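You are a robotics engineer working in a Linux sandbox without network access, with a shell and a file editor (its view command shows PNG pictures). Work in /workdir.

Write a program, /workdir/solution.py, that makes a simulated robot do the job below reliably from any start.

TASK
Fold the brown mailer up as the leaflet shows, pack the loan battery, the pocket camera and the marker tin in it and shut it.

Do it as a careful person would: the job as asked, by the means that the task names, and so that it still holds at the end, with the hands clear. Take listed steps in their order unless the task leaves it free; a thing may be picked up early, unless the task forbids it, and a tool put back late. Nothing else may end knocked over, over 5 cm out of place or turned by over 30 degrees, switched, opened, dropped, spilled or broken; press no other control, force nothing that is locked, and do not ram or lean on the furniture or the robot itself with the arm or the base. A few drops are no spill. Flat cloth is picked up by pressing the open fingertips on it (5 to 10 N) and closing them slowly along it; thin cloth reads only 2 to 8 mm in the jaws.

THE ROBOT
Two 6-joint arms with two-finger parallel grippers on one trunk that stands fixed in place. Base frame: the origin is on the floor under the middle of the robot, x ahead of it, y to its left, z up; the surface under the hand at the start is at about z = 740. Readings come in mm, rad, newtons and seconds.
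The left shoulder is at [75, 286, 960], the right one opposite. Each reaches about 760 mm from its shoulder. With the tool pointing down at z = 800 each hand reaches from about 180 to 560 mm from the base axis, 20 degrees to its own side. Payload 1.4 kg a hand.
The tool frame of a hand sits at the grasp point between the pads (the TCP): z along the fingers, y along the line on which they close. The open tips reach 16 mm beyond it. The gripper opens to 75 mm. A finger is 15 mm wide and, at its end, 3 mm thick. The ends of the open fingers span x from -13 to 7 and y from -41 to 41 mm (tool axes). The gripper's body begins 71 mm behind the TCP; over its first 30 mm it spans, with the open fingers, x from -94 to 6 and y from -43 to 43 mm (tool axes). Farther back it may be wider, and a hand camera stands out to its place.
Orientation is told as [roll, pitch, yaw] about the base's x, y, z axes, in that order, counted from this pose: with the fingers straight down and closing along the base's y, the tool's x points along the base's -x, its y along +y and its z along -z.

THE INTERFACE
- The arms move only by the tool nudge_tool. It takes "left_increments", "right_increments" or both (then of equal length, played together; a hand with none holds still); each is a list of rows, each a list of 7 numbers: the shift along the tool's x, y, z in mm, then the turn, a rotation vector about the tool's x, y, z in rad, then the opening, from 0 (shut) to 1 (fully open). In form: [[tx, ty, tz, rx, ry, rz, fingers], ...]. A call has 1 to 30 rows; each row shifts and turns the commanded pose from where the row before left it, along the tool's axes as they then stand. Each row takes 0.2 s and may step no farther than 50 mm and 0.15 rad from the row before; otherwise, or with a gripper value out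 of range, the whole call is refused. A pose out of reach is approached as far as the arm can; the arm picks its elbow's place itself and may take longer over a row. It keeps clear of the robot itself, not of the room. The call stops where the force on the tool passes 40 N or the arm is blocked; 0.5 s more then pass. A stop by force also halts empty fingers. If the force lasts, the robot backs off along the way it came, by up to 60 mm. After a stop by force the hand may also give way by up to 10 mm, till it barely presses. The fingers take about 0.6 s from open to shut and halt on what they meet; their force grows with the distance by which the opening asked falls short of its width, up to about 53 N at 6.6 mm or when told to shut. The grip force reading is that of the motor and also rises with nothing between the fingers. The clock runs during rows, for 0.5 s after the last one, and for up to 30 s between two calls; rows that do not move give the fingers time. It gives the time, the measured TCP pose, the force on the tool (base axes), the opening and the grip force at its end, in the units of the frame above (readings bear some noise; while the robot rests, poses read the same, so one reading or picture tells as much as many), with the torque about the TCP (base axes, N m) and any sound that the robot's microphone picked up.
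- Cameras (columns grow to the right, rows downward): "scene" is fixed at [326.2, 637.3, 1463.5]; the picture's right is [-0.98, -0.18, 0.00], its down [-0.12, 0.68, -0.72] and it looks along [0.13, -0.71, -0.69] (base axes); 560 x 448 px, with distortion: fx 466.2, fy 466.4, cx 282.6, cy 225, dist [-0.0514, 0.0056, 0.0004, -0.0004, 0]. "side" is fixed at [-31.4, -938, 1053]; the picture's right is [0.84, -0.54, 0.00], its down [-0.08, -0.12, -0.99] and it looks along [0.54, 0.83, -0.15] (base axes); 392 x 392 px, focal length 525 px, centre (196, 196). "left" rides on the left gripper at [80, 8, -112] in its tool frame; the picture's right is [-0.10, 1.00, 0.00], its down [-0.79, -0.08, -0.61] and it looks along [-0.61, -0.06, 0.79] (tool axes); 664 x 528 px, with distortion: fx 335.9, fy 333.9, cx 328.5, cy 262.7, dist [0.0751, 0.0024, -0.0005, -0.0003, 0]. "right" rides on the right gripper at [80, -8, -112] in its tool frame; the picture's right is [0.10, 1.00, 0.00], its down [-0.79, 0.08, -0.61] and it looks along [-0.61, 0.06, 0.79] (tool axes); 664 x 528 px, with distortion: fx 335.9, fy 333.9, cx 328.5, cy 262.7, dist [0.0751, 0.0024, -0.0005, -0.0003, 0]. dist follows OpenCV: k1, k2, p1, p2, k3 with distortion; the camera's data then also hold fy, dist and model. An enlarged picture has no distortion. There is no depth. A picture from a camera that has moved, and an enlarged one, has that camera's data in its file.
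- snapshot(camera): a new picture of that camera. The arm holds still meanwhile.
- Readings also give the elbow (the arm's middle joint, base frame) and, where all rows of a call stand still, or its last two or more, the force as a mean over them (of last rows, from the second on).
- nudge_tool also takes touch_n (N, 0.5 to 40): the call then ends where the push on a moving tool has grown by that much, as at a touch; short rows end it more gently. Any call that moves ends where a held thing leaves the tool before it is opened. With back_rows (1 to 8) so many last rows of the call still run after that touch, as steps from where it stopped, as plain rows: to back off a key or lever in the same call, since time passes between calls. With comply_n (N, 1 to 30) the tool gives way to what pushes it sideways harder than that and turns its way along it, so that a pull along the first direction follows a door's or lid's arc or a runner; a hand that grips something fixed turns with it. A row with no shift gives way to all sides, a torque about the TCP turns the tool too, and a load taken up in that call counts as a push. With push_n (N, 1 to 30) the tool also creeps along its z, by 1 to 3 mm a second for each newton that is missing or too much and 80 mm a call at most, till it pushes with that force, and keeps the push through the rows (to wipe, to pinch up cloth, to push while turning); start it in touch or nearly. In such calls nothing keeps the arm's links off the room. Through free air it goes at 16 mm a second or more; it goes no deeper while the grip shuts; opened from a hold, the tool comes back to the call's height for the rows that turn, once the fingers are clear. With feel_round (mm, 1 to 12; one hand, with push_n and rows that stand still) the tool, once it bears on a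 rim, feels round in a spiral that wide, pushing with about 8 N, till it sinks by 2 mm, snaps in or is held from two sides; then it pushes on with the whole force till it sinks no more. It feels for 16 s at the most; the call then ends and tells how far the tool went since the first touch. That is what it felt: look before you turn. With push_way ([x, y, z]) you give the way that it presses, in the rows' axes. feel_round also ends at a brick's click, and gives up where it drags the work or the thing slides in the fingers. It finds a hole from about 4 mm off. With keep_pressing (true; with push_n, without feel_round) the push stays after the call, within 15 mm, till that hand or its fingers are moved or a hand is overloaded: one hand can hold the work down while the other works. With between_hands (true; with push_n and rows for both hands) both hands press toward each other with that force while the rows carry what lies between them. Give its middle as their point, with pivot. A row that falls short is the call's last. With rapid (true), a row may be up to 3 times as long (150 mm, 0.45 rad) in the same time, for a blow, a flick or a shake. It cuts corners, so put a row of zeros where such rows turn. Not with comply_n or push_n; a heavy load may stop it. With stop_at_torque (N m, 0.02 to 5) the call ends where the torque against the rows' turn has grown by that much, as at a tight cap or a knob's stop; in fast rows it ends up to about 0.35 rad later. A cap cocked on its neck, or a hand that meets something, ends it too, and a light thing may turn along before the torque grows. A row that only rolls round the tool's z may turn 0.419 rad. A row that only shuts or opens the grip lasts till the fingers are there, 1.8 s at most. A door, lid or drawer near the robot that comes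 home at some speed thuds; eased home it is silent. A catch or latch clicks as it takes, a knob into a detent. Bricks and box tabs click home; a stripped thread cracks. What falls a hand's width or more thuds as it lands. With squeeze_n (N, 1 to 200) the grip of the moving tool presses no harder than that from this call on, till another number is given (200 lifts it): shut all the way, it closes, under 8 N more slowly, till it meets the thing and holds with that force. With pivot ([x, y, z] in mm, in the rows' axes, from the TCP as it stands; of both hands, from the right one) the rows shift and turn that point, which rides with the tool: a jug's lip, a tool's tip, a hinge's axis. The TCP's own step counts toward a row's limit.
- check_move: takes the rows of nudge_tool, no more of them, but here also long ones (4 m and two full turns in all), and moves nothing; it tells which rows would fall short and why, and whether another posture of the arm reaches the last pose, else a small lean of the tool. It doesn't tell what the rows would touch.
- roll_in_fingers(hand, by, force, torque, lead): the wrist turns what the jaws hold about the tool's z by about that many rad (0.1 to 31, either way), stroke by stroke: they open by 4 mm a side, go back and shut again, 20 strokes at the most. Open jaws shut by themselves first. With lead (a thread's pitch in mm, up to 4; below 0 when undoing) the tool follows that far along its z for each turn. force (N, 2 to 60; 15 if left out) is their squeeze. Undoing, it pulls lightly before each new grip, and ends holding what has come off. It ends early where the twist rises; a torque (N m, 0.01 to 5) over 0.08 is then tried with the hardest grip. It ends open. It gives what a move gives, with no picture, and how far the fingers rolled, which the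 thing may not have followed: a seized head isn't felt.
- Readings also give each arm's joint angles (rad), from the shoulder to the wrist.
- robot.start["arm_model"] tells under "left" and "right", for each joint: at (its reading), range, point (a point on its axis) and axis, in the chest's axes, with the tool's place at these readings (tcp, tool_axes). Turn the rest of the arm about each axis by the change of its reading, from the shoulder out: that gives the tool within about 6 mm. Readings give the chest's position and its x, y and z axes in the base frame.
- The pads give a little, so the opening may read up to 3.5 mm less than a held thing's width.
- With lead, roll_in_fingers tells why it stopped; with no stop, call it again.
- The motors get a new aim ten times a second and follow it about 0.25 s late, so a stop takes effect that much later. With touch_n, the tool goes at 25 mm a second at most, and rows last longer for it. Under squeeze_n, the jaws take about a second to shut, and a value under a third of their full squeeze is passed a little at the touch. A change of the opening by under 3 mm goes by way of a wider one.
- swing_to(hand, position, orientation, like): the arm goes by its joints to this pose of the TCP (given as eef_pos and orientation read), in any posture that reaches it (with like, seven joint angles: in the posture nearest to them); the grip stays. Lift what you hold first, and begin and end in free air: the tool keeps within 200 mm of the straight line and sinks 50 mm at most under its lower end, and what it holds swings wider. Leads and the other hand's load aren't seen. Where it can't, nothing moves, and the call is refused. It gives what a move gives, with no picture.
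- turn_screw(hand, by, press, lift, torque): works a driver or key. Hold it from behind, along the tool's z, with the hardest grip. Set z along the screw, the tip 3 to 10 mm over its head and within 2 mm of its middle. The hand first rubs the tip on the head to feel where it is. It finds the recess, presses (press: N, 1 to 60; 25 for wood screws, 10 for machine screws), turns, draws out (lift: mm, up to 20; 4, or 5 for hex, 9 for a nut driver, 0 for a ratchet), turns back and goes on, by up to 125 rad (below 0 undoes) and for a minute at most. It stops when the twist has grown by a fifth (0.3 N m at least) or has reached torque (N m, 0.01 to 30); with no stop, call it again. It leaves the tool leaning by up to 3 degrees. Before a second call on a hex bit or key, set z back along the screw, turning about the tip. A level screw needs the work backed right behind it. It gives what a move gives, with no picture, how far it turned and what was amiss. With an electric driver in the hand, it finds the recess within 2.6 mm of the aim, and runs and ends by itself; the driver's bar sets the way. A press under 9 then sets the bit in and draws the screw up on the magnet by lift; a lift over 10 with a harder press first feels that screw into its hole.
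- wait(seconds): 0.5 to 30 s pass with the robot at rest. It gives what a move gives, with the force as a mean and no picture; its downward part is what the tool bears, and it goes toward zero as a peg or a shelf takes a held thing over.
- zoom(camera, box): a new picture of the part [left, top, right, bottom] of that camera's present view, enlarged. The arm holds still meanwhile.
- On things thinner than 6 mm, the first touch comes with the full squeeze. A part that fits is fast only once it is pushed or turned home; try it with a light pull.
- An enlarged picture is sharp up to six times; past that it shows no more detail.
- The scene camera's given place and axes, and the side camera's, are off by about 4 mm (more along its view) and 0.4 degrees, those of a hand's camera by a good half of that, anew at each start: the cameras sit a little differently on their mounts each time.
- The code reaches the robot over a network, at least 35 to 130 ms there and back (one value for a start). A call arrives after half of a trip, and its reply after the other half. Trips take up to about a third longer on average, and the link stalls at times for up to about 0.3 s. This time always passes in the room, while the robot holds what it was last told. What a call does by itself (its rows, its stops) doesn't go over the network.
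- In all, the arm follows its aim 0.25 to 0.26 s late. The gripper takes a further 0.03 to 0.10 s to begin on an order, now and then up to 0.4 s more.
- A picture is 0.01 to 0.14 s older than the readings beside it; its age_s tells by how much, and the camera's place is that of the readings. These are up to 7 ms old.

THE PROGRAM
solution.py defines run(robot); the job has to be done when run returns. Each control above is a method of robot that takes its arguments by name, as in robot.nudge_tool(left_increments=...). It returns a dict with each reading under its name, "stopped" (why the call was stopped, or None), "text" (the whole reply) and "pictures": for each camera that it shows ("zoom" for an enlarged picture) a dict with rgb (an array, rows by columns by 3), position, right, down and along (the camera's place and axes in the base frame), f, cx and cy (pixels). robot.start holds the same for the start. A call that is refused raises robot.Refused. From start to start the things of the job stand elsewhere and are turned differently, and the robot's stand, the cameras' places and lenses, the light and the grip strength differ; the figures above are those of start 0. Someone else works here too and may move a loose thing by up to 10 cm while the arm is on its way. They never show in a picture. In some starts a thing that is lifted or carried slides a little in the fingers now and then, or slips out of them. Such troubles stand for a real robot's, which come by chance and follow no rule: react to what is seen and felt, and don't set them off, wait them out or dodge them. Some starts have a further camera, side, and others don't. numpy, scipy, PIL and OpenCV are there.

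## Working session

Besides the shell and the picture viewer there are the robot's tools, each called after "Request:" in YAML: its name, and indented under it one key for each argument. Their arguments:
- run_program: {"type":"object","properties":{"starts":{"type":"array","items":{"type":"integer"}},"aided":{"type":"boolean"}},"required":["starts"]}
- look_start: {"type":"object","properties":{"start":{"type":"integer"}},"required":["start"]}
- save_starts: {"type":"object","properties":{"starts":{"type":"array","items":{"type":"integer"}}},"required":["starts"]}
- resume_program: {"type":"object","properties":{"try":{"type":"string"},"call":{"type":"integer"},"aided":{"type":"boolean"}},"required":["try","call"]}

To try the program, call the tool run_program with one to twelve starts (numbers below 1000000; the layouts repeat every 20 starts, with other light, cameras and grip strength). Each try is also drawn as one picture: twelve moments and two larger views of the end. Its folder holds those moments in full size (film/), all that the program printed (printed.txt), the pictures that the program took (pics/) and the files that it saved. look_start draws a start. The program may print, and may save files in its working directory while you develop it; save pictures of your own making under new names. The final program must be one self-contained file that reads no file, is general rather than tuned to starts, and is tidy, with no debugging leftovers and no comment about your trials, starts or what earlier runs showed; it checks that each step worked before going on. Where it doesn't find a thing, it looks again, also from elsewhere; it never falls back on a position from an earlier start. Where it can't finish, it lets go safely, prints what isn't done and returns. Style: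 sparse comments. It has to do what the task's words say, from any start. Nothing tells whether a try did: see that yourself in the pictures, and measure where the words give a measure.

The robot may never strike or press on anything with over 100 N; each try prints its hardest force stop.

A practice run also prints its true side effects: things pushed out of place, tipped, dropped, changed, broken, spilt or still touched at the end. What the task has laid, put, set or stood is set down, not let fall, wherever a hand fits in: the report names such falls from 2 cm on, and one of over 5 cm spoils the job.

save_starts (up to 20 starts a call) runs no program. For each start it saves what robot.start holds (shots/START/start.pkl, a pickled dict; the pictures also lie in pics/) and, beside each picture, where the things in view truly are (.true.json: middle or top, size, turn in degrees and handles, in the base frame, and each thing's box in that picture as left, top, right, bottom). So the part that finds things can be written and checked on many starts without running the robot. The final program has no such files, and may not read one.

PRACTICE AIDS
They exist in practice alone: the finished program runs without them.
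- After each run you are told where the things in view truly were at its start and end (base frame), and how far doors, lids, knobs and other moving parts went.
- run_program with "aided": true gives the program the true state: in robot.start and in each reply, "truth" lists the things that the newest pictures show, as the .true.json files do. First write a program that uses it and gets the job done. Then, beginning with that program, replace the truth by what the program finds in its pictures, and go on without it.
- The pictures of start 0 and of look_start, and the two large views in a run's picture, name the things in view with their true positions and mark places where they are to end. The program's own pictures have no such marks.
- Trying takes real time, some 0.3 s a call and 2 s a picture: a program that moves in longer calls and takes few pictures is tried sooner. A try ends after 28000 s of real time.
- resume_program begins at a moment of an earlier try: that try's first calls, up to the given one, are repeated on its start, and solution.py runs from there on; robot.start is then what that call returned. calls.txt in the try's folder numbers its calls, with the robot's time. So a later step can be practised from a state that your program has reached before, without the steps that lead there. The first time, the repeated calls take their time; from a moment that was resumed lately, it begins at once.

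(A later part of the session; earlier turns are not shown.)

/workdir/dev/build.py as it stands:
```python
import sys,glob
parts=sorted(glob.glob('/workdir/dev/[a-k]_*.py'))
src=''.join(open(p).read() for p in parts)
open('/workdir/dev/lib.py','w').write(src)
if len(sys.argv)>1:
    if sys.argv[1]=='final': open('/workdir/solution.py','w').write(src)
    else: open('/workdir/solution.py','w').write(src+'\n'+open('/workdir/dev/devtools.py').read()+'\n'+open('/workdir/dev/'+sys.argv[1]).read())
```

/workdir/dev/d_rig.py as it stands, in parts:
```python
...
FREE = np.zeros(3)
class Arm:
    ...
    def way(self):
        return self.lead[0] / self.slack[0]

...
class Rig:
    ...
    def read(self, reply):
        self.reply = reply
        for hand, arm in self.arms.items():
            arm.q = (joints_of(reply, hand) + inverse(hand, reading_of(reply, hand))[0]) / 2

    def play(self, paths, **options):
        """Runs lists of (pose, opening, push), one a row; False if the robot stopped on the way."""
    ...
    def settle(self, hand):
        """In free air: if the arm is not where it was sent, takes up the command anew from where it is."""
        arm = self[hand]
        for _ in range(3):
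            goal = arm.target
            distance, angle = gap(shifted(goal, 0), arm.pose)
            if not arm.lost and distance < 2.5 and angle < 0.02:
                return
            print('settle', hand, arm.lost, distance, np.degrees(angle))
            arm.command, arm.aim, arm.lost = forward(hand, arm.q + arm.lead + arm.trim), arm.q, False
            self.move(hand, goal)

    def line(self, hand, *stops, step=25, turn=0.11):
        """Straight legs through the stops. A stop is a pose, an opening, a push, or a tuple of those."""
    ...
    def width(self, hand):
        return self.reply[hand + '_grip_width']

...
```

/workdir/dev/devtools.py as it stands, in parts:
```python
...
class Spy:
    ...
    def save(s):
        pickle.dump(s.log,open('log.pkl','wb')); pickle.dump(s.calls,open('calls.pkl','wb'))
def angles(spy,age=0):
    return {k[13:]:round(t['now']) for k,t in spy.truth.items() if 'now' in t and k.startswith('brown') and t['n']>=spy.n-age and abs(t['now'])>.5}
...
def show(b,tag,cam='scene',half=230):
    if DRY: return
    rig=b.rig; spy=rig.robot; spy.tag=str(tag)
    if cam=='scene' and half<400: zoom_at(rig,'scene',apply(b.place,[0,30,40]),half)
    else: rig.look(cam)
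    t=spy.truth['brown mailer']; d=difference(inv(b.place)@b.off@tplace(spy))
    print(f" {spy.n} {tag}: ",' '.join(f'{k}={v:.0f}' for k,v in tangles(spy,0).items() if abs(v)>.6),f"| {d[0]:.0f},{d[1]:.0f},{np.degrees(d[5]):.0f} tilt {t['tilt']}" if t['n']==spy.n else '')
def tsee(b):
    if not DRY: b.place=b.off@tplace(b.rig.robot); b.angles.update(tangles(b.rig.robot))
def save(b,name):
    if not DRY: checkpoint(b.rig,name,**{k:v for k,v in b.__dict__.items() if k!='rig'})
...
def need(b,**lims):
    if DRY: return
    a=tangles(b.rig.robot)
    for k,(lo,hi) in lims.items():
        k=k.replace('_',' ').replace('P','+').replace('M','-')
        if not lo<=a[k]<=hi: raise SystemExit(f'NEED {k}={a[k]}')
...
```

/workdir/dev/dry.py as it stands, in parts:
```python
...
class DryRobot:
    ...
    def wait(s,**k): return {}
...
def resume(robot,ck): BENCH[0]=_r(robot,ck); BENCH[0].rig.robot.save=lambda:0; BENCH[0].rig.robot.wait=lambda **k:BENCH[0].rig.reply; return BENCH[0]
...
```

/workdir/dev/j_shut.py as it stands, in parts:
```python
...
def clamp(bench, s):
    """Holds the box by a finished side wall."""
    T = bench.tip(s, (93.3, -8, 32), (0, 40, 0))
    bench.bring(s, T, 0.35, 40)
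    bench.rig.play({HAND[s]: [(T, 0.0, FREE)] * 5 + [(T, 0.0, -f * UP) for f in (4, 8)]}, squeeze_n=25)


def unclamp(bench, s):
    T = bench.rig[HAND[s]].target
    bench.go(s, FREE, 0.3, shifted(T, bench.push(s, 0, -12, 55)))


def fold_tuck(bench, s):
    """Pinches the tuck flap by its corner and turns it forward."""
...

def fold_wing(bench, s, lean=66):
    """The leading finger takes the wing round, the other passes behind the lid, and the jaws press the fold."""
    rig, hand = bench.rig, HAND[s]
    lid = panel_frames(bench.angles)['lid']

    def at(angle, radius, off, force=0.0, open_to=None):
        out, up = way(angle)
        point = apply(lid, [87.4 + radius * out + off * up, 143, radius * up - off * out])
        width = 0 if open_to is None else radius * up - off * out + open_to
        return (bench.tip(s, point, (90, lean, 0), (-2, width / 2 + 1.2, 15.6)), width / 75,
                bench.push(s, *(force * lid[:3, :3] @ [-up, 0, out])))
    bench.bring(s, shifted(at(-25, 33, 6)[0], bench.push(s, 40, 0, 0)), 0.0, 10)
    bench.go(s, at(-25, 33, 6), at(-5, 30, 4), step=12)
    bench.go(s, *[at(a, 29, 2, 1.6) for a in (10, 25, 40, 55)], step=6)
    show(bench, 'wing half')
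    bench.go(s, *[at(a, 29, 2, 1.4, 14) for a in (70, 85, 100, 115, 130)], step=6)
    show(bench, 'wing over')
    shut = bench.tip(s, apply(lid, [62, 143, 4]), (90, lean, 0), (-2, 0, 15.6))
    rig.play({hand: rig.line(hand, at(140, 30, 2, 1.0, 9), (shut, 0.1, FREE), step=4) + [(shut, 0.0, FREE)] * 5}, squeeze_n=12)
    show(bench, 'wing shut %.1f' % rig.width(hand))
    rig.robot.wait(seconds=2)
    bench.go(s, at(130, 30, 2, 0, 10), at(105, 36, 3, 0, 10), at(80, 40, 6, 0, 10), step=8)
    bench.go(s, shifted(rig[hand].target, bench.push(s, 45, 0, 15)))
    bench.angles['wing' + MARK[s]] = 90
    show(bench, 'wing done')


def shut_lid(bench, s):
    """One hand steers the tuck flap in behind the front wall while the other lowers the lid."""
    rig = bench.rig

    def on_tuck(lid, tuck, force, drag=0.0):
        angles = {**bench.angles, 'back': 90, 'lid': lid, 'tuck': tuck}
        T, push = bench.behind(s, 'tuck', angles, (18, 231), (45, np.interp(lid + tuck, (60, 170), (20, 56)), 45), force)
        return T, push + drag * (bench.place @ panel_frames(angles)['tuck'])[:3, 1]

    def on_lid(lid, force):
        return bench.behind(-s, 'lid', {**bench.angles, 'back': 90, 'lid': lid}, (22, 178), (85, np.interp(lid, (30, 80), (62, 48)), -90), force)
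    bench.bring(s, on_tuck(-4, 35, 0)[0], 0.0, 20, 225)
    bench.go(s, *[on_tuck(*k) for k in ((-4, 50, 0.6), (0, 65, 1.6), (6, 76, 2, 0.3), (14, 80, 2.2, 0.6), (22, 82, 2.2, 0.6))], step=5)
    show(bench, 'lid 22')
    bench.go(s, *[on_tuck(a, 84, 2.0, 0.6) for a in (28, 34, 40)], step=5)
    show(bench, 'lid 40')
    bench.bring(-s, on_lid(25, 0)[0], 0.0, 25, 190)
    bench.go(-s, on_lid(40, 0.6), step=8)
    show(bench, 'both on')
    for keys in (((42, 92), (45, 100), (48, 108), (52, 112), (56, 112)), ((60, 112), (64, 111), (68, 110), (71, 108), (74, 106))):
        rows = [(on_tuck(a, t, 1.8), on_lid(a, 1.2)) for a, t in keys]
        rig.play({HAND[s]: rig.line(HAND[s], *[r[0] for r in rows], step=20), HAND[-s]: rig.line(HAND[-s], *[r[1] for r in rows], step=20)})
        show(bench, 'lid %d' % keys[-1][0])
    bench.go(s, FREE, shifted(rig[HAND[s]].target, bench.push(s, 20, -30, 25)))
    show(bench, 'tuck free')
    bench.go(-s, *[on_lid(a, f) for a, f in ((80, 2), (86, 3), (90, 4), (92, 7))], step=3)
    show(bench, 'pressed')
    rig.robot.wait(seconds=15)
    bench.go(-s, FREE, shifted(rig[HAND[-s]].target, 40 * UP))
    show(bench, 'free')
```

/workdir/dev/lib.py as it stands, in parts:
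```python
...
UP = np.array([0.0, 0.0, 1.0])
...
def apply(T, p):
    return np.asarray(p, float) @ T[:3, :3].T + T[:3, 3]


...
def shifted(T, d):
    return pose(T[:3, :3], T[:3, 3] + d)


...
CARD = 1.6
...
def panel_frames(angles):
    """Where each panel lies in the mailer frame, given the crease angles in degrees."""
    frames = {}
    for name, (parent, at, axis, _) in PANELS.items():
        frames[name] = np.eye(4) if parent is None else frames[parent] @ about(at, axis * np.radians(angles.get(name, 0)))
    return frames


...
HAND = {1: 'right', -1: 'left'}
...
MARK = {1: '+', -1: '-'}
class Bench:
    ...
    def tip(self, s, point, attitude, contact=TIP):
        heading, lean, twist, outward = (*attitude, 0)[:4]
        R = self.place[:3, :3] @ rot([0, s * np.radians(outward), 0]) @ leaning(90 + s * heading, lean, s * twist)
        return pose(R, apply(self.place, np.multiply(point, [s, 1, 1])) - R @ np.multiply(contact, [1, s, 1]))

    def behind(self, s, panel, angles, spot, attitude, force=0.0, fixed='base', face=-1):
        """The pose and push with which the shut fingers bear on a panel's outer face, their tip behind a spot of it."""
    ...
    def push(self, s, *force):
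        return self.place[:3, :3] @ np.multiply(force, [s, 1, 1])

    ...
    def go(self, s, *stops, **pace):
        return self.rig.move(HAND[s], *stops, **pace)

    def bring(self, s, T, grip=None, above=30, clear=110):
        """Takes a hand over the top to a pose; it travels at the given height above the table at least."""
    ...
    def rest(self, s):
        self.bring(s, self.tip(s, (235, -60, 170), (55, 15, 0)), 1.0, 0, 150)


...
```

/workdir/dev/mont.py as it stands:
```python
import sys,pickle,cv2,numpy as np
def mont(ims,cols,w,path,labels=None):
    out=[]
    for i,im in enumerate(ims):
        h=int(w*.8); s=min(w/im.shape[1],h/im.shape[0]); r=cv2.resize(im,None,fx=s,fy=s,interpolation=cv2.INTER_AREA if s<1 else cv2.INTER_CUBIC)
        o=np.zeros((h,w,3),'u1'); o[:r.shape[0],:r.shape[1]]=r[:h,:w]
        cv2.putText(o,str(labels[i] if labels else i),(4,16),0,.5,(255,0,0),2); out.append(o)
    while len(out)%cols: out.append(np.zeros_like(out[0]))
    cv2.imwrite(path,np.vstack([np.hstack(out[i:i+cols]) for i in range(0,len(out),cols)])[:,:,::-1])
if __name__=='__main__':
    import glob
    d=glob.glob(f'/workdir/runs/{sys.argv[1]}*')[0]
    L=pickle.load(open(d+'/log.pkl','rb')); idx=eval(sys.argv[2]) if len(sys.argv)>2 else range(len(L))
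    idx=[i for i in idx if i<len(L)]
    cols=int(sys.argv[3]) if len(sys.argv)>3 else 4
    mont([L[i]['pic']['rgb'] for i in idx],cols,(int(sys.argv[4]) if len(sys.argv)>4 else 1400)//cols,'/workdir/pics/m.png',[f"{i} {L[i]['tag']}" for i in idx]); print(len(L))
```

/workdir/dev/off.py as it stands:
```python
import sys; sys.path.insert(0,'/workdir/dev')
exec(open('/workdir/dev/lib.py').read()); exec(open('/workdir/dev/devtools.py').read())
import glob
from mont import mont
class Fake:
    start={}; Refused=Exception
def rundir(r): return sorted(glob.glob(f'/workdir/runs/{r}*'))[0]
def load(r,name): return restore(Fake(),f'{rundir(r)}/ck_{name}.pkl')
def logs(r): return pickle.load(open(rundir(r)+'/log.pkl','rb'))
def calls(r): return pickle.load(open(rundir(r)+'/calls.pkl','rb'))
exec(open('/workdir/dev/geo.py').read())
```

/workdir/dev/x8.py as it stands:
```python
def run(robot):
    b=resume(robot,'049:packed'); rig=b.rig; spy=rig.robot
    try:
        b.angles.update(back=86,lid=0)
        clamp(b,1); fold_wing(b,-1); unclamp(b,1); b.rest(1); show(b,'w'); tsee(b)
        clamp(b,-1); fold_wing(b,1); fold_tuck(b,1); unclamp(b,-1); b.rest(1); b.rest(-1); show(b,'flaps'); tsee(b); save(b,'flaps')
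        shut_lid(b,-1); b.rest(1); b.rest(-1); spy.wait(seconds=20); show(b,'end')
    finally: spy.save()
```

View /workdir/pics/m.png

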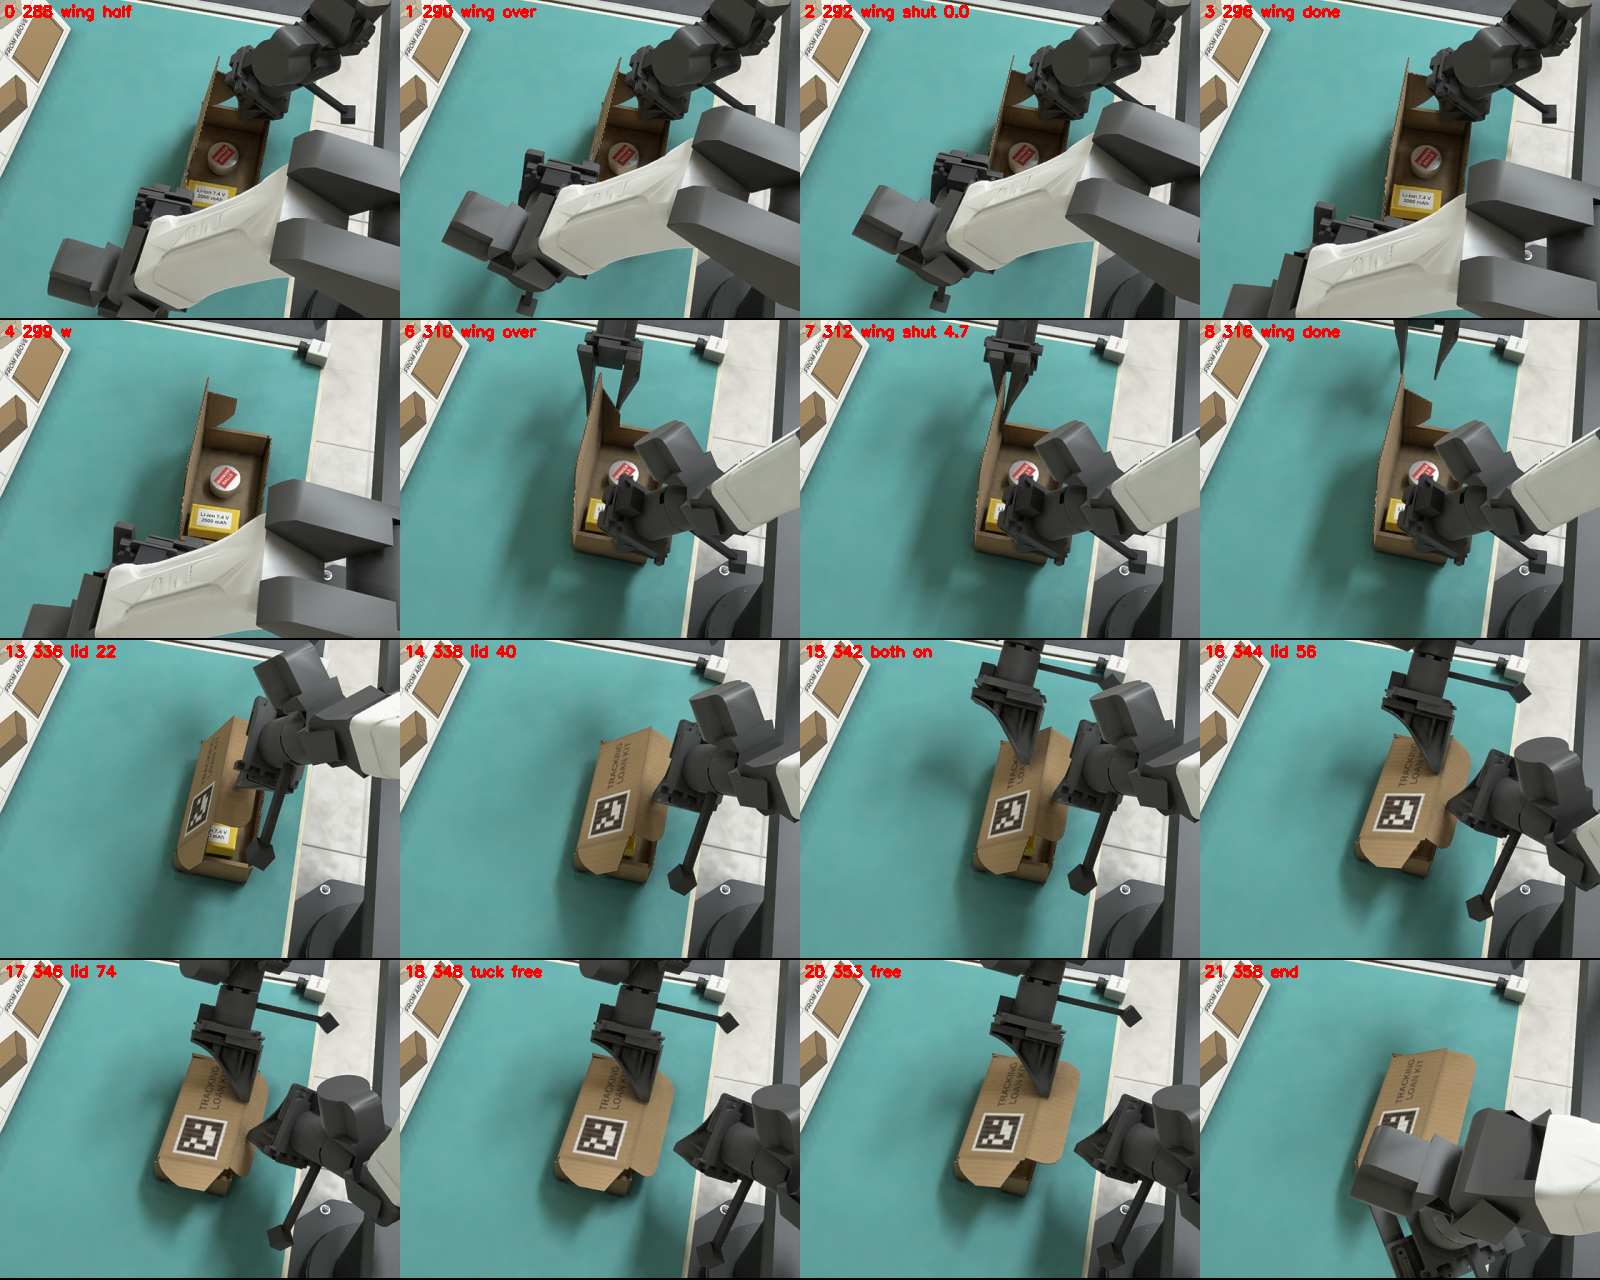

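```bash
cd /workdir/dev; python3 - <<'E'
s=open('j_shut.py').read()
s=s.replace('''def fold_wing(bench, s, lean=66):''','''def bend_wing(bench, s, angles, lean=66):
    """Pinches a wing and turns it through the angles."""
    rig, hand = bench.rig, HAND[s]
    lid = panel_frames(bench.angles)['lid']

    def at(angle, radius=13):
        out, up = way(angle)
        return bench.tip(s, apply(lid, [87.4 + radius * out, 150, CARD / 2 + radius * up]), (90 - angle, lean, 0), (-2, 0, 15.6))
    bench.bring(s, at(angles[0], 58), 0.7, 10)
    bench.go(s, at(angles[0]), step=15)
    rig.play({hand: [(at(angles[0]), 0.0, FREE)] * 6}, squeeze_n=40)
    show(bench, 'wing pinched %.1f' % rig.width(hand))
    bench.go(s, *[at(a) for a in angles[1:]])
    show(bench, 'wing bent')
    bench.go(s, at(0.6 * angles[-1]), 0.25, at(0.6 * angles[-1], 62))
    show(bench, 'wing free')


def fold_wing(bench, s, lean=66):''')
old=s[s.index("    bench.bring(s, shifted(at(-25"):s.index("def shut_lid")]
new='''    bench.go(s, shifted(at(0, 60, 6)[0], bench.push(s, 0, -15, 0)), 0.0, at(0, 60, 8), at(5, 33, 6), step=15)
    bench.go(s, *[at(a, 30, 2, 0.9) for a in (25, 40, 55)], step=7)
    show(bench, 'wing half')
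    bench.go(s, *[at(a, 29, 2, 1.3, 14) for a in (70, 85, 100, 115, 130)], step=6)
    show(bench, 'wing over')
    shut = bench.tip(s, apply(lid, [62, 143, 6]), (90, lean, 0), (-2, 0, 15.6))
    bench.go(s, at(140, 30, 2, 1.0, 9), (shut, 0.14, FREE), step=4)
    show(bench, 'wing shut %.1f' % rig.width(hand))
    bench.go(s, at(130, 30, 2, 0, 10), at(105, 36, 3, 0, 10), at(80, 40, 6, 0, 10), step=8)
    bench.go(s, shifted(rig[hand].target, bench.push(s, 45, 0, 15)))
    bench.angles['wing' + MARK[s]] = 90
    show(bench, 'wing done')


'''
s=s.replace(old,new)
old=s[s.index("    bench.bring(s, on_tuck(-4"):s.index("    bench.go(s, FREE, shifted(rig[HAND[s]].target, bench.push(s, 20")]
new='''    bench.bring(s, on_tuck(-4, 35, 0)[0], 0.0, 20, 225)
    bench.go(s, *[on_tuck(*k) for k in ((-4, 50, 0.6), (-3, 65, 1.5, -0.8), (-2, 80, 2.2, -0.5), (0, 95, 2.7), (2, 110, 3, 0.4), (4, 122, 3.2, 1), (6, 132, 3.3, 1.5))], step=5)
    show(bench, 'tuck over')
    rig.robot.wait(seconds=10)
    bench.go(s, *[on_tuck(a, t, f, d) for a, t, f, d in ((10, 120, 2.2, 1.1), (18, 112, 1.8, 1.1), (26, 110, 1.6, 1), (34, 110, 1.5, 0.8))], step=5)
    show(bench, 'lid 34')
    bench.bring(-s, on_lid(15, 0)[0], 0.0, 25, 190)
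    bench.go(-s, on_lid(34, 0.6), step=8)
    show(bench, 'both on')
    for keys in (((38, 110), (42, 110), (46, 110), (50, 110), (55, 110)), ((60, 110), (64, 110), (68, 109), (71, 108), (74, 106))):
        rows = [(on_tuck(a, t, 1.4), on_lid(a, 1.0)) for a, t in keys]
        rig.play({HAND[s]: rig.line(HAND[s], *[r[0] for r in rows], step=20), HAND[-s]: rig.line(HAND[-s], *[r[1] for r in rows], step=20)})
        show(bench, 'lid %d' % keys[-1][0])
'''
s=s.replace(old,new).replace("(18, 231), (45","(18, 234), (45").replace("(22, 178)","(15, 165)")
open('j_shut.py','w').write(s)
open('x8.py','w').write('''def run(robot):
    b=resume(robot,'049:packed'); rig=b.rig; spy=rig.robot
    try:
        b.angles.update(back=86,lid=0)
        clamp(b,1); bend_wing(b,-1,range(0,71,10)); fold_wing(b,-1); fold_tuck(b,-1); unclamp(b,1); b.rest(1); b.rest(-1); show(b,'flaps'); tsee(b); save(b,'flaps'); need(b,wingM=(78,105))
        shut_lid(b,-1); b.rest(1); b.rest(-1); spy.wait(seconds=20); show(b,'end')
    finally: spy.save()
''')
s=open('d_rig.py').read()
s=s.replace("print('settle', hand, arm.lost, distance, np.degrees(angle))","print('settle', hand, arm.lost, np.degrees(arm.aim - arm.q).round(2).tolist(), (arm.lead / arm.slack))")
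open('d_rig.py','w').write(s)
E
python3 build.py x8.py; python3 dry.py x8.py 6 2>&1 | cut -c1-150
```

```text
10 fold_wing 7 l:wing-=1(finger@2)
11 fold_wing 12 l:wing-=0(finger@0)
12 fold_wing 4 l:lid=1(finger@2) l:tuck=-1(finger@3) l:wing-=1(finger@2)
28 bring<shut_lid 17 r:tuck=-1(finger@16) r:wing+=5(finger@16)
29 bring<shut_lid 3 r:lid=-1(finger@2) r:tuck=-1(finger@0) r:wing+=-1(finger@2)
30 shut_lid 4 r:lid=-1(finger@0) r:tuck=-1(body@3) r:wing+=-1(finger@2)
31 shut_lid 5 r:lid=-1(finger@0) r:tuck=-1(finger@2) r:wing+=-1(finger@2)
32 shut_lid 5 r:lid=-1(finger@2) r:tuck=-0(body@2) r:wing+=-1(body@4)
34 shut_lid 9 r:lid=-1(finger@2) r:tuck=-1(body@4) r:wing+=-1(body@6)
35 shut_lid 4 r:lid=-1(finger@3) r:tuck=-1(body@2) r:wing+=-1(body@0)
36 bring<rest 14 r:lid=-1(finger@0) r:tuck=-1(finger@2) r:wing+=-1(finger@0)
38 calls 85.4 s
```

Request:
resume_program:
  try: "049_start7"
  call: 277
  aided: true

```text
start 7: the program ran to its end; ended at 701 s after 67 calls; force stops 0; side effects: none; picture: runs/051_start7/film.png
truly, at the start (base frame, mm): brown mailer middle [395.0, -2.0, 741.0], turned -111.0 degrees; loan battery middle [515.0, 233.0, 753.0], turned 94.0 degrees; brown mailer inside top [398.0, -3.0, 742.0], turned -111.0 degrees; pocket camera middle [550.0, -244.0, 754.0], turned 24.0 degrees; marker tin middle [474.0, -214.0, 752.0], turned -76.0 degrees; marker block middle [359.0, -495.0, 752.0], turned 82.0 degrees; brown mailer front wall middle [323.0, 26.0, 741.0], turned to 0.0 degrees (shut 90.0, open 0.0); brown mailer left front ear middle [366.0, 133.0, 741.0], turned to -0.0 degrees (shut 90.0, open 0.0); marker block middle [359.0, -595.0, 752.0], turned 6.0 degrees; brown mailer right front ear middle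 [283.0, -82.0, 741.0], turned to -0.0 degrees (shut 90.0, open 0.0); marker block middle [414.0, -395.0, 752.0], turned 96.0 degrees; brown mailer left outer wall middle [439.0, 112.0, 741.0], turned to -0.0 degrees (shut 90.0, open 0.0); brown mailer left wall top middle [449.0, 138.0, 741.0], turned to -0.0 degrees (shut 90.0, open 0.0); brown mailer left inner wall middle [459.0, 164.0, 741.0], turned to 0.0 degrees (shut 90.0, open 0.0); marker block middle [359.0, -695.0, 752.0], turned -6.0 degrees; brown mailer right outer wall middle [350.0, -115.0, 741.0], turned to -0.0 degrees (shut 90.0, open 0.0)
truly, at the end (base frame, mm): brown mailer middle [395.0, 67.0, 741.0], turned -73.0 degrees; loan battery middle [389.0, 112.0, 755.0], turned -161.0 degrees; brown mailer inside top [399.0, 68.0, 742.0], turned -73.0 degrees; pocket camera middle [270.0, -287.0, 754.0], turned 81.0 degrees; marker tin middle [405.0, 42.0, 754.0], turned -102.0 degrees; brown mailer left lid wing middle [402.0, 163.0, 843.0], turned to 82.9 degrees (shut 90.0, open 0.0); brown mailer left wall top middle [368.0, 157.0, 793.0], turned to 88.9 degrees (shut 90.0, open 0.0); brown mailer left front ear middle [338.0, 148.0, 768.0], turned to 89.4 degrees (shut 90.0, open 0.0); brown mailer left outer wall middle [367.0, 159.0, 767.0], turned to 89.4 degrees (shut 90.0, open 0.0); brown mailer left inner wall middle [369.0, 154.0, 768.0], turned to 90.3 degrees (shut 90.0, open 0.0); brown mailer left back ear middle [398.0, 166.0, 767.0], turned to 89.4 degrees (shut 90.0, open 0.0); brown mailer tuck flap middle [421.0, 75.0, 898.0], turned to 71.1 degrees (shut 90.0, open 0.0); brown mailer lid middle [445.0, 82.0, 843.0], turned to 9.4 degrees (shut 90.0, open 0.0); brown mailer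 right front ear middle [391.0, -32.0, 768.0], turned to 89.4 degrees (shut 90.0, open 0.0); brown mailer right wall top middle [421.0, -23.0, 793.0], turned to 87.9 degrees (shut 90.0, open 0.0); new filter middle [414.0, 425.0, 747.0], turned -90.0 degrees
truly, parts that move: brown mailer front wall turns from 90 (shut) to 0 (open) degrees: 0 at the start, 0 to 85 on the way, 83.5 at the end; brown mailer left front ear turns from 90 (shut) to 0 (open) degrees: -0 at the start, -0 to 89.4 on the way, 89.4 at the end; brown mailer right front ear turns from 90 (shut) to 0 (open) degrees: -0 at the start, -0 to 89.5 on the way, 89.4 at the end; brown mailer left outer wall turns from 90 (shut) to 0 (open) degrees: -0 at the start, -0 to 89.4 on the way, 89.4 at the end; brown mailer left wall top turns from 90 (shut) to 0 (open) degrees: -0 at the start, -0 to 89.1 on the way, 88.9 at the end; brown mailer left inner wall turns from 90 (shut) to 0 (open) degrees: 0 at the start, 0 to 90.3 on the way, 90.3 at the end; brown mailer right outer wall turns from 90 (shut) to 0 (open) degrees: -0 at the start, -0 to 89.8 on the way, 89.4 at the end; brown mailer right lid wing turns from 90 (shut) to 0 (open) degrees: 79.7 at the start, 79.5 to 102 on the way, 80 at the end
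+=89 inner+=91 wing+=80 back ear-=89 top-=89 inner-=90 wing-=163 | -2,2,0 tilt 0
 299 wing done:  front=85 front ear+=89 back ear+=89 outer+=90 top+=89 inner+=91 wing+=80 back ear-=89 outer-=89 top-=89 wing-=83 | -2,2,0 tilt 0
settle left False [-0.14, -0.55, 0.19, 0.13, -0.04, -0.3] [ 1. -1. -1.  1. -1.  1.]
 304 tuck pinched 1.5:  front=85 back=85 lid=2 tuck=-1 front ear+=89 back ear+=89 outer+=90 top+=89 inner+=91 wing+=80 wing-=83 | -2,2,0 tilt 0
 306 tuck over:  front=85 lid=-5 tuck=86 front ear+=89 back ear+=89 outer+=90 top+=89 inner+=91 wing+=80 top-=89 wing-=83 | -2,2,0 tilt 0
 310 tuck done:  front=85 back=84 tuck=46 front ear+=89 back ear+=89 outer+=90 top+=89 inner+=91 wing+=80 wing-=83 | -2,2,0 tilt 0
 314 flaps:  front ear+=89 outer+=89 top+=88 inner+=91 wing+=80 front ear-=89 back ear-=89 outer-=89 top-=89 inner-=90 wing-=83 | -2,2,0 tilt 0
CK flaps 314 t 618.2
settle left False [0.11, 0.34, -0.28, -0.21, 0.06, 0.24] [ 1.   1.   1.  -1.   1.  -0.9]
settle left False [0.11, -0.18, 0.66, -0.25, 0.1, -0.29] [ 1.   1.  -1.  -1.   1.   0.8]
 320 tuck over:  front=85 back=84 lid=8 tuck=126 wing+=80 front ear-=89 back ear-=89 outer-=89 top-=89 inner-=90 wing-=83 | -0,0,0 tilt 0
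 323 lid 34:  front=85 back=84 lid=1 tuck=75 top+=88 front ear-=89 back ear-=89 outer-=89 top-=89 inner-=90 wing-=83 | -0,0,0 tilt 0
settle right False [0.1, 0.55, -0.67, 0.96, 0.22, -0.26] [ 1.   1.   1.  -1.  -0.5  1. ]
 328 both on:  front=85 lid=13 tuck=75 front ear+=89 back ear+=89 outer+=89 top+=88 inner+=91 wing+=93 top-=89 wing-=83 | -33,23,17 tilt 0
 330 lid 55:  front=85 lid=30 tuck=72 front ear+=89 outer+=89 top+=88 inner+=91 wing+=102 front ear-=89 top-=89 wing-=83 | -33,23,17 tilt 0
 332 lid 74:  front=85 front ear+=89 back ear+=89 outer+=89 top+=88 inner+=91 wing+=82 front ear-=89 outer-=89 top-=89 inner-=90 | -34,23,17 tilt 0
 334 tuck free:  front=85 lid=10 tuck=71 front ear+=89 back ear+=89 outer+=89 top+=88 inner+=91 wing+=82 front ear-=89 top-=89 | -34,23,17 tilt 0
 336 pressed:  front=85 lid=10 front ear+=89 back ear+=89 outer+=89 top+=88 inner+=91 wing+=80 front ear-=89 top-=89 inner-=90 | -34,23,17 tilt 0
 339 free:  front=84 lid=9 tuck=71 front ear+=89 back ear+=89 outer+=89 top+=88 inner+=91 wing+=80 front ear-=89 top-=89 | -34,22,17 tilt 0
settle right False [-0.26, -0.6, 0.36, 0.28, -0.39, 0.14] [-1. -1.  1.  1.  1. -1.]
 344 end:  lid=9 tuck=71 front ear+=89 top+=88 front ear-=89 back ear-=89 outer-=89 top-=89 inner-=90 wing-=83 | -34,22,17 tilt 0
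```

```bash
cd /workdir/dev; head -12 ../runs/051_start7/printed.txt | cut -c1-230; python3 mont.py 051 "[0,1,3,4,10,11,12,13,14]" 3 1500
```

```text
 285 wing pinched 1.2:  front ear+=89 back ear+=89 outer+=90 top+=89 inner+=92 wing+=80 back ear-=89 outer-=89 top-=89 inner-=90 | -2,2,0 tilt 0
 287 wing bent:  front ear+=89 back ear+=89 outer+=90 top+=89 inner+=91 wing+=80 back ear-=89 outer-=89 top-=89 inner-=90 wing-=70 | -2,1,0 tilt 0
 289 wing free:  front ear+=89 back ear+=89 outer+=90 top+=89 inner+=91 wing+=80 back ear-=89 outer-=89 top-=89 inner-=90 wing-=33 | -2,1,0 tilt 0
 292 wing half:  front ear+=89 back ear+=89 outer+=90 top+=89 inner+=91 wing+=80 back ear-=89 outer-=89 top-=89 inner-=90 wing-=60 | -2,1,0 tilt 0
 294 wing over:  lid=-4 front ear+=89 back ear+=89 outer+=90 top+=89 inner+=91 wing+=80 back ear-=89 top-=89 inner-=90 wing-=126 | -2,2,0 tilt 0
 296 wing shut 9.0:  lid=4 front ear+=89 back ear+=89 outer+=90 top+=89 inner+=91 wing+=80 back ear-=89 top-=89 inner-=90 wing-=163 | -2,2,0 tilt 0
 299 wing done:  front=85 front ear+=89 back ear+=89 outer+=90 top+=89 inner+=91 wing+=80 back ear-=89 outer-=89 top-=89 wing-=83 | -2,2,0 tilt 0
settle left False [-0.14, -0.55, 0.19, 0.13, -0.04, -0.3] [ 1. -1. -1.  1. -1.  1.]
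 304 tuck pinched 1.5:  front=85 back=85 lid=2 tuck=-1 front ear+=89 back ear+=89 outer+=90 top+=89 inner+=91 wing+=80 wing-=83 | -2,2,0 tilt 0
 306 tuck over:  front=85 lid=-5 tuck=86 front ear+=89 back ear+=89 outer+=90 top+=89 inner+=91 wing+=80 top-=89 wing-=83 | -2,2,0 tilt 0
 310 tuck done:  front=85 back=84 tuck=46 front ear+=89 back ear+=89 outer+=90 top+=89 inner+=91 wing+=80 wing-=83 | -2,2,0 tilt 0
 314 flaps:  front ear+=89 outer+=89 top+=88 inner+=91 wing+=80 front ear-=89 back ear-=89 outer-=89 top-=89 inner-=90 wing-=83 | -2,2,0 tilt 0
20
```

View /workdir/pics/m.png

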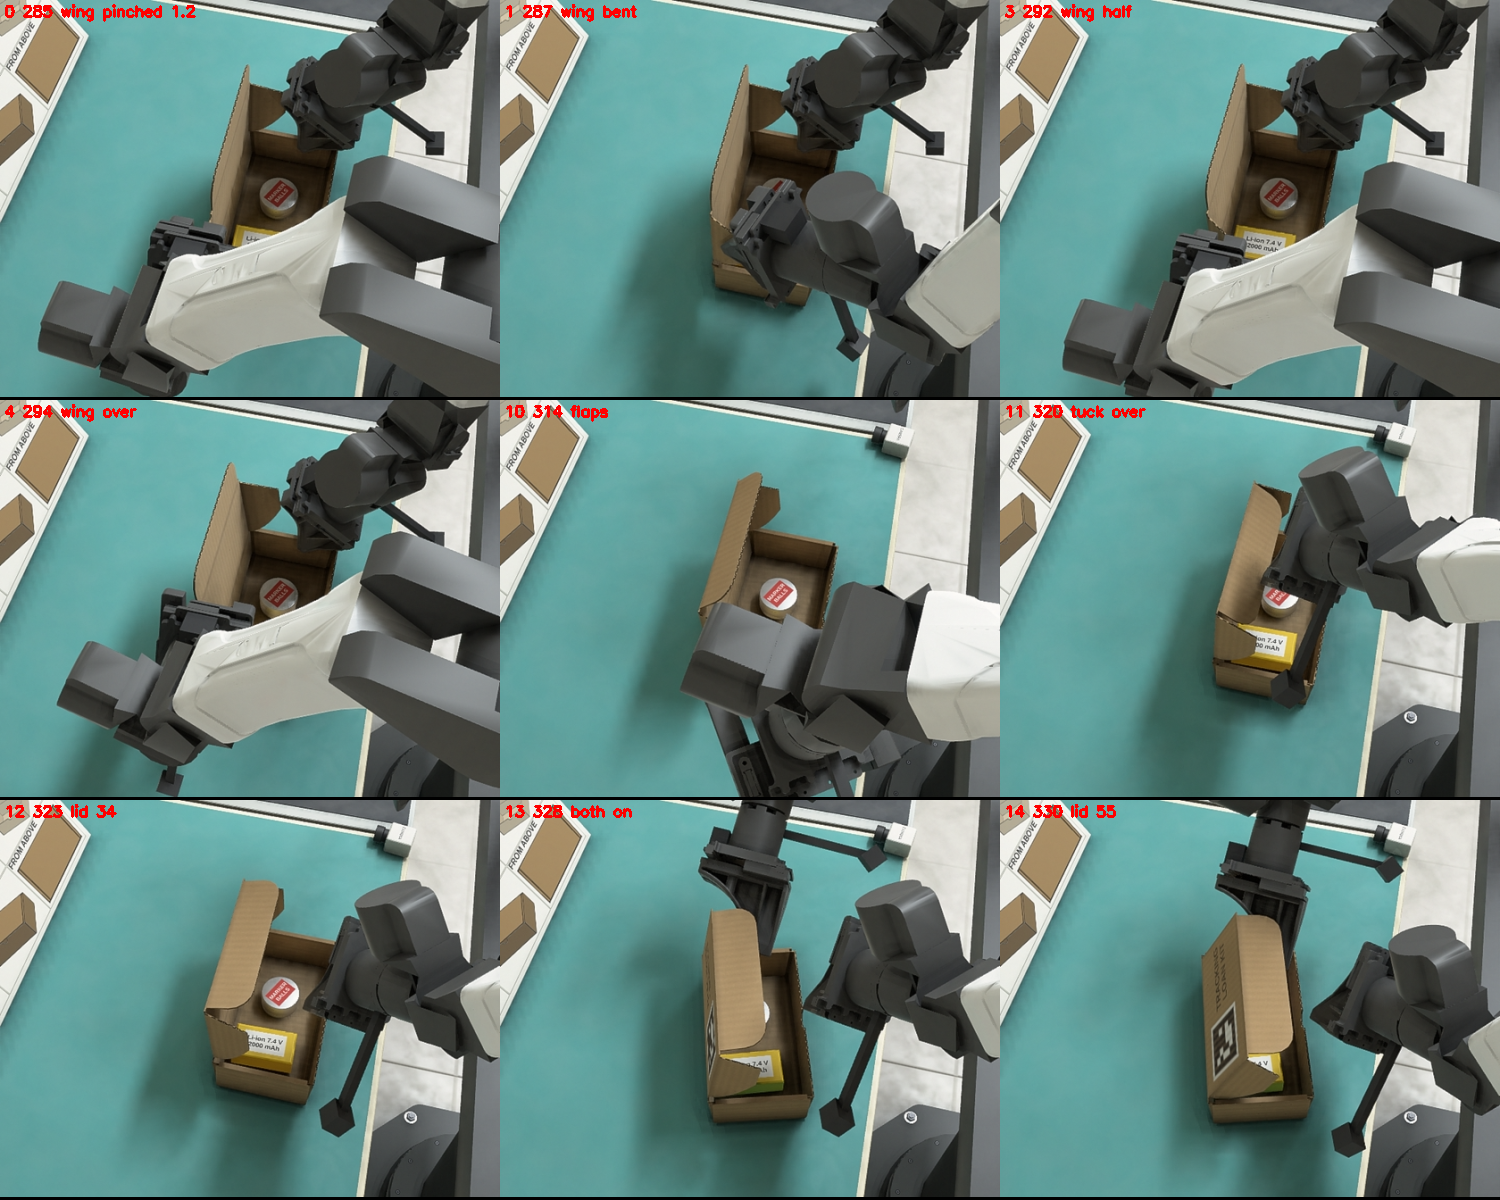

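```bash
cd /workdir/dev; python3 - <<'E'
s=open('j_shut.py').read()
s=s[:s.index('def shut_lid')]+'''def shut_lid(bench, s):
    """One hand steers the tuck flap in behind the front wall while the other lowers the lid."""
    rig = bench.rig

    def on_tuck(lid, tuck, force, drag=0.0):
        angles = {**bench.angles, 'back': 90, 'lid': lid, 'tuck': tuck}
        T, push = bench.behind(s, 'tuck', angles, (14, 231), (45, np.interp(lid + tuck, (60, 170), (20, 56)), 45), force)
        return T, push + drag * (bench.place @ panel_frames(angles)['tuck'])[:3, 1]

    def on_lid(lid, force, drag=0.0, v=138):
        angles = {**bench.angles, 'back': 91, 'lid': lid}
        T, push = bench.behind(-s, 'lid', angles, (8, v), (92, np.interp(lid, (30, 80), (60, 48)), -90), force)
        return T, push + drag * (bench.place @ panel_frames(angles)['lid'])[:3, 1]
    bench.bring(s, on_tuck(-4, 35, 0)[0], 0.0, 20, 225)
    bench.go(s, *[on_tuck(*k) for k in ((-4, 50, 0.6), (0, 65, 1.6), (6, 76, 2, 0.3), (14, 80, 2.2, 0.6), (22, 82, 2.2, 0.6), (30, 83, 2.1, 0.3), (36, 84, 2))], step=5)
    show(bench, 'lid 36')
    bench.go(s, *[on_tuck(*k) for k in ((28, 92, 2.4, -0.6), (21, 102, 2.8, -0.4), (16, 113, 3, 0.2), (13, 123, 3.2, 0.7), (12, 132, 3.3, 1.2))], step=5)
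    show(bench, 'tuck over')
    rig.robot.wait(seconds=10)
    bench.go(s, *[on_tuck(*k) for k in ((17, 123, 2.4, 0.8), (22, 116, 2, 0.5), (26, 113, 1.8, 0.4))], step=5)
    show(bench, 'lid 26')
    bench.angles.update(lid=26, tuck=113)
    bench.bring(-s, shifted(on_lid(26, 0)[0], bench.push(-s, 0, 20, 6)), 0.0, 25, 130)
    bench.go(-s, on_lid(26, 0), on_lid(26, 1), step=8)
    show(bench, 'both on')
    for keys in (((30, 112), (34, 112), (38, 112), (42, 112), (46, 112), (50, 112), (55, 111)), ((60, 110), (64, 110), (68, 109), (71, 108), (74, 106))):
        rows = [(on_tuck(a, t, 1.5, 0.2), on_lid(a, 2.0, 0.8)) for a, t in keys]
        bench.angles.update(lid=keys[-1][0], tuck=keys[-1][1])
        rig.play({HAND[s]: rig.line(HAND[s], *[r[0] for r in rows], step=20), HAND[-s]: rig.line(HAND[-s], *[r[1] for r in rows], step=20)})
        show(bench, 'lid %d' % keys[-1][0])
    bench.go(-s, on_lid(78, 3.5, 0.5))
    bench.go(s, FREE, shifted(rig[HAND[s]].target, bench.push(s, 20, -30, 25)))
    show(bench, 'tuck free')
    bench.go(-s, *[on_lid(a, f) for a, f in ((84, 4), (90, 6), (93, 9))], step=3)
    show(bench, 'pressed')
    bench.go(-s, FREE, shifted(rig[HAND[-s]].target, 20 * UP))
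    show(bench, 'free')
    bench.go(-s, on_lid(75, 0, 0, 185), on_lid(88, 2, 0, 188), on_lid(91, 6, 0, 188), step=8)
    show(bench, 'pressed')
    rig.robot.wait(seconds=15)
    bench.go(-s, FREE, shifted(rig[HAND[-s]].target, 40 * UP))
    show(bench, 'free')
'''
open('j_shut.py','w').write(s)
open('x8.py','w').write('''def run(robot):
    b=resume(robot,'051:flaps'); rig=b.rig; spy=rig.robot
    try:
        shut_lid(b,-1); b.rest(1); b.rest(-1); spy.wait(seconds=20); show(b,'end',half=400)
    finally: spy.save()
''')
E
python3 build.py x8.py; python3 dry.py x8.py 8 2>&1 | cut -c1-150
```

```text
7 shut_lid 4 r:wing+=0(finger@2)
14 shut_lid 11 r:lid=-1(finger@8) r:wing+=2(finger@10)
15 shut_lid 4 r:lid=-1(finger@0) r:wing+=2(finger@0)
18 calls 39.6 s
```

Request:
resume_program:
  try: "051_start7"
  call: 314
  aided: true

```text
start 7: the program ran to its end; ended at 706 s after 34 calls; force stops 0; side effects: none; picture: runs/052_start7/film.png
truly, at the start (base frame, mm): brown mailer middle [395.0, -2.0, 741.0], turned -111.0 degrees; loan battery middle [515.0, 233.0, 753.0], turned 94.0 degrees; brown mailer inside top [398.0, -3.0, 742.0], turned -111.0 degrees; pocket camera middle [550.0, -244.0, 754.0], turned 24.0 degrees; marker tin middle [474.0, -214.0, 752.0], turned -76.0 degrees; marker block middle [359.0, -495.0, 752.0], turned 82.0 degrees; brown mailer front wall middle [323.0, 26.0, 741.0], turned to 0.0 degrees (shut 90.0, open 0.0); brown mailer left front ear middle [366.0, 133.0, 741.0], turned to -0.0 degrees (shut 90.0, open 0.0); marker block middle [359.0, -595.0, 752.0], turned 6.0 degrees; brown mailer right front ear middle [283.0, -82.0, 741.0], turned to -0.0 degrees (shut 90.0, open 0.0); marker block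 middle [414.0, -395.0, 752.0], turned 96.0 degrees; brown mailer left outer wall middle [439.0, 112.0, 741.0], turned to -0.0 degrees (shut 90.0, open 0.0); brown mailer left wall top middle [449.0, 138.0, 741.0], turned to -0.0 degrees (shut 90.0, open 0.0); brown mailer left inner wall middle [459.0, 164.0, 741.0], turned to 0.0 degrees (shut 90.0, open 0.0); marker block middle [359.0, -695.0, 752.0], turned -6.0 degrees; brown mailer right outer wall middle [350.0, -115.0, 741.0], turned to -0.0 degrees (shut 90.0, open 0.0)
truly, at the end (base frame, mm): brown mailer middle [324.0, 68.0, 741.0], turned -135.0 degrees; loan battery middle [359.0, 93.0, 755.0], turned 138.0 degrees; brown mailer inside top [327.0, 65.0, 742.0], turned -135.0 degrees; pocket camera middle [270.0, -287.0, 754.0], turned 81.0 degrees; marker tin middle [309.0, 42.0, 754.0], turned -161.0 degrees; brown mailer left lid wing middle [405.0, 114.0, 841.0], turned to 82.9 degrees (shut 90.0, open 0.0); brown mailer left front ear middle [369.0, 156.0, 767.0], turned to 89.4 degrees (shut 90.0, open 0.0); brown mailer left wall top middle [391.0, 134.0, 793.0], turned to 88.9 degrees (shut 90.0, open 0.0); brown mailer right lid wing middle [277.0, -14.0, 841.0], turned to 79.7 degrees (shut 90.0, open 0.0); brown mailer tuck flap middle [334.0, 58.0, 897.0], turned to 67.9 degrees (shut 90.0, open 0.0); brown mailer left outer wall middle [393.0, 135.0, 767.0], turned to 89.5 degrees (shut 90.0, open 0.0); brown mailer front wall middle [287.0, 106.0, 767.0], turned to 84.9 degrees (shut 90.0, open 0.0); brown mailer right back ear middle [278.0, -19.0, 765.0], turned to 89.4 degrees (shut 90.0, open 0.0); brown mailer right wall top middle [258.0, 2.0, 793.0], turned to 87.9 degrees (shut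 90.0, open 0.0); brown mailer lid middle [355.0, 37.0, 842.0], turned to 7.7 degrees (shut 90.0, open 0.0); new filter middle [414.0, 425.0, 747.0], turned -90.0 degrees
truly, parts that move: brown mailer front wall turns from 90 (shut) to 0 (open) degrees: 0 at the start, 0 to 85 on the way, 84.9 at the end; brown mailer left front ear turns from 90 (shut) to 0 (open) degrees: -0 at the start, -0 to 89.4 on the way, 89.4 at the end; brown mailer right front ear turns from 90 (shut) to 0 (open) degrees: -0 at the start, -0 to 89.5 on the way, 89.4 at the end; brown mailer left outer wall turns from 90 (shut) to 0 (open) degrees: -0 at the start, -0 to 89.5 on the way, 89.5 at the end; brown mailer left wall top turns from 90 (shut) to 0 (open) degrees: -0 at the start, -0 to 89.1 on the way, 88.9 at the end; brown mailer left inner wall turns from 90 (shut) to 0 (open) degrees: 0 at the start, 0 to 90.3 on the way, 90.3 at the end; brown mailer right outer wall turns from 90 (shut) to 0 (open) degrees: -0 at the start, -0 to 89.8 on the way, 89.5 at the end; brown mailer right lid wing turns from 90 (shut) to 0 (open) degrees: 79.7 at the start, 79.6 to 79.9 on the way, 79.7 at the end
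settle left False [0.05, 0.39, -0.19, -0.24, 0.02, 0.28] [ 1.   1.   1.  -1.   1.  -0.9]
 319 lid 36:  front=85 back=92 lid=27 tuck=94 wing+=80 front ear-=89 back ear-=90 outer-=90 top-=89 inner-=90 wing-=83 | -0,0,0 tilt 0
 321 tuck over:  front=85 back=92 lid=10 tuck=136 wing+=80 front ear-=89 back ear-=90 outer-=90 top-=89 inner-=90 wing-=83 | -0,0,0 tilt 0
 324 lid 26:  front=85 back=91 lid=15 tuck=117 wing+=80 front ear-=89 back ear-=90 outer-=90 top-=89 inner-=90 wing-=83 | -0,1,0 tilt 0
 328 both on:  front=85 back=91 lid=15 tuck=116 back ear+=90 outer+=90 top+=88 inner+=91 wing+=80 top-=89 wing-=83 | -1,1,0 tilt 0
 330 lid 55:  front=85 back=92 lid=12 tuck=81 back ear+=90 wing+=80 front ear-=89 outer-=90 top-=89 inner-=90 wing-=83 | -4,-33,-18 tilt 0
 332 lid 74:  front=85 back=92 lid=11 tuck=81 back ear+=90 wing+=80 front ear-=89 outer-=90 top-=89 inner-=90 wing-=83 | -8,-39,-21 tilt 0
 335 tuck free:  front=85 back=92 lid=11 tuck=81 back ear+=90 top+=88 inner+=91 wing+=80 front ear-=89 top-=89 wing-=83 | -8,-40,-21 tilt 0
 337 pressed:  front=85 back=92 lid=11 tuck=81 back ear+=90 outer+=90 top+=88 inner+=91 front ear-=89 top-=89 wing-=83 | -8,-40,-21 tilt 0
 339 free:  front=85 back=92 lid=11 tuck=81 back ear+=90 wing+=80 front ear-=89 outer-=90 top-=89 inner-=90 wing-=83 | -9,-41,-21 tilt 0
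 341 pressed:  front=85 back=92 lid=11 tuck=81 back ear+=90 outer+=90 top+=88 inner+=91 top-=89 inner-=90 wing-=83 | -26,-76,-39 tilt 0
 344 free:  front=85 back=92 lid=11 tuck=81 top+=88 wing+=80 front ear-=89 outer-=90 top-=89 inner-=90 wing-=83 | -29,-79,-40 tilt 0
 348 end:  front=85 tuck=68 back ear+=89 top+=88 wing+=80 front ear-=89 back ear-=89 outer-=90 top-=89 inner-=90 wing-=83 | -35,-49,-45 tilt 0
```

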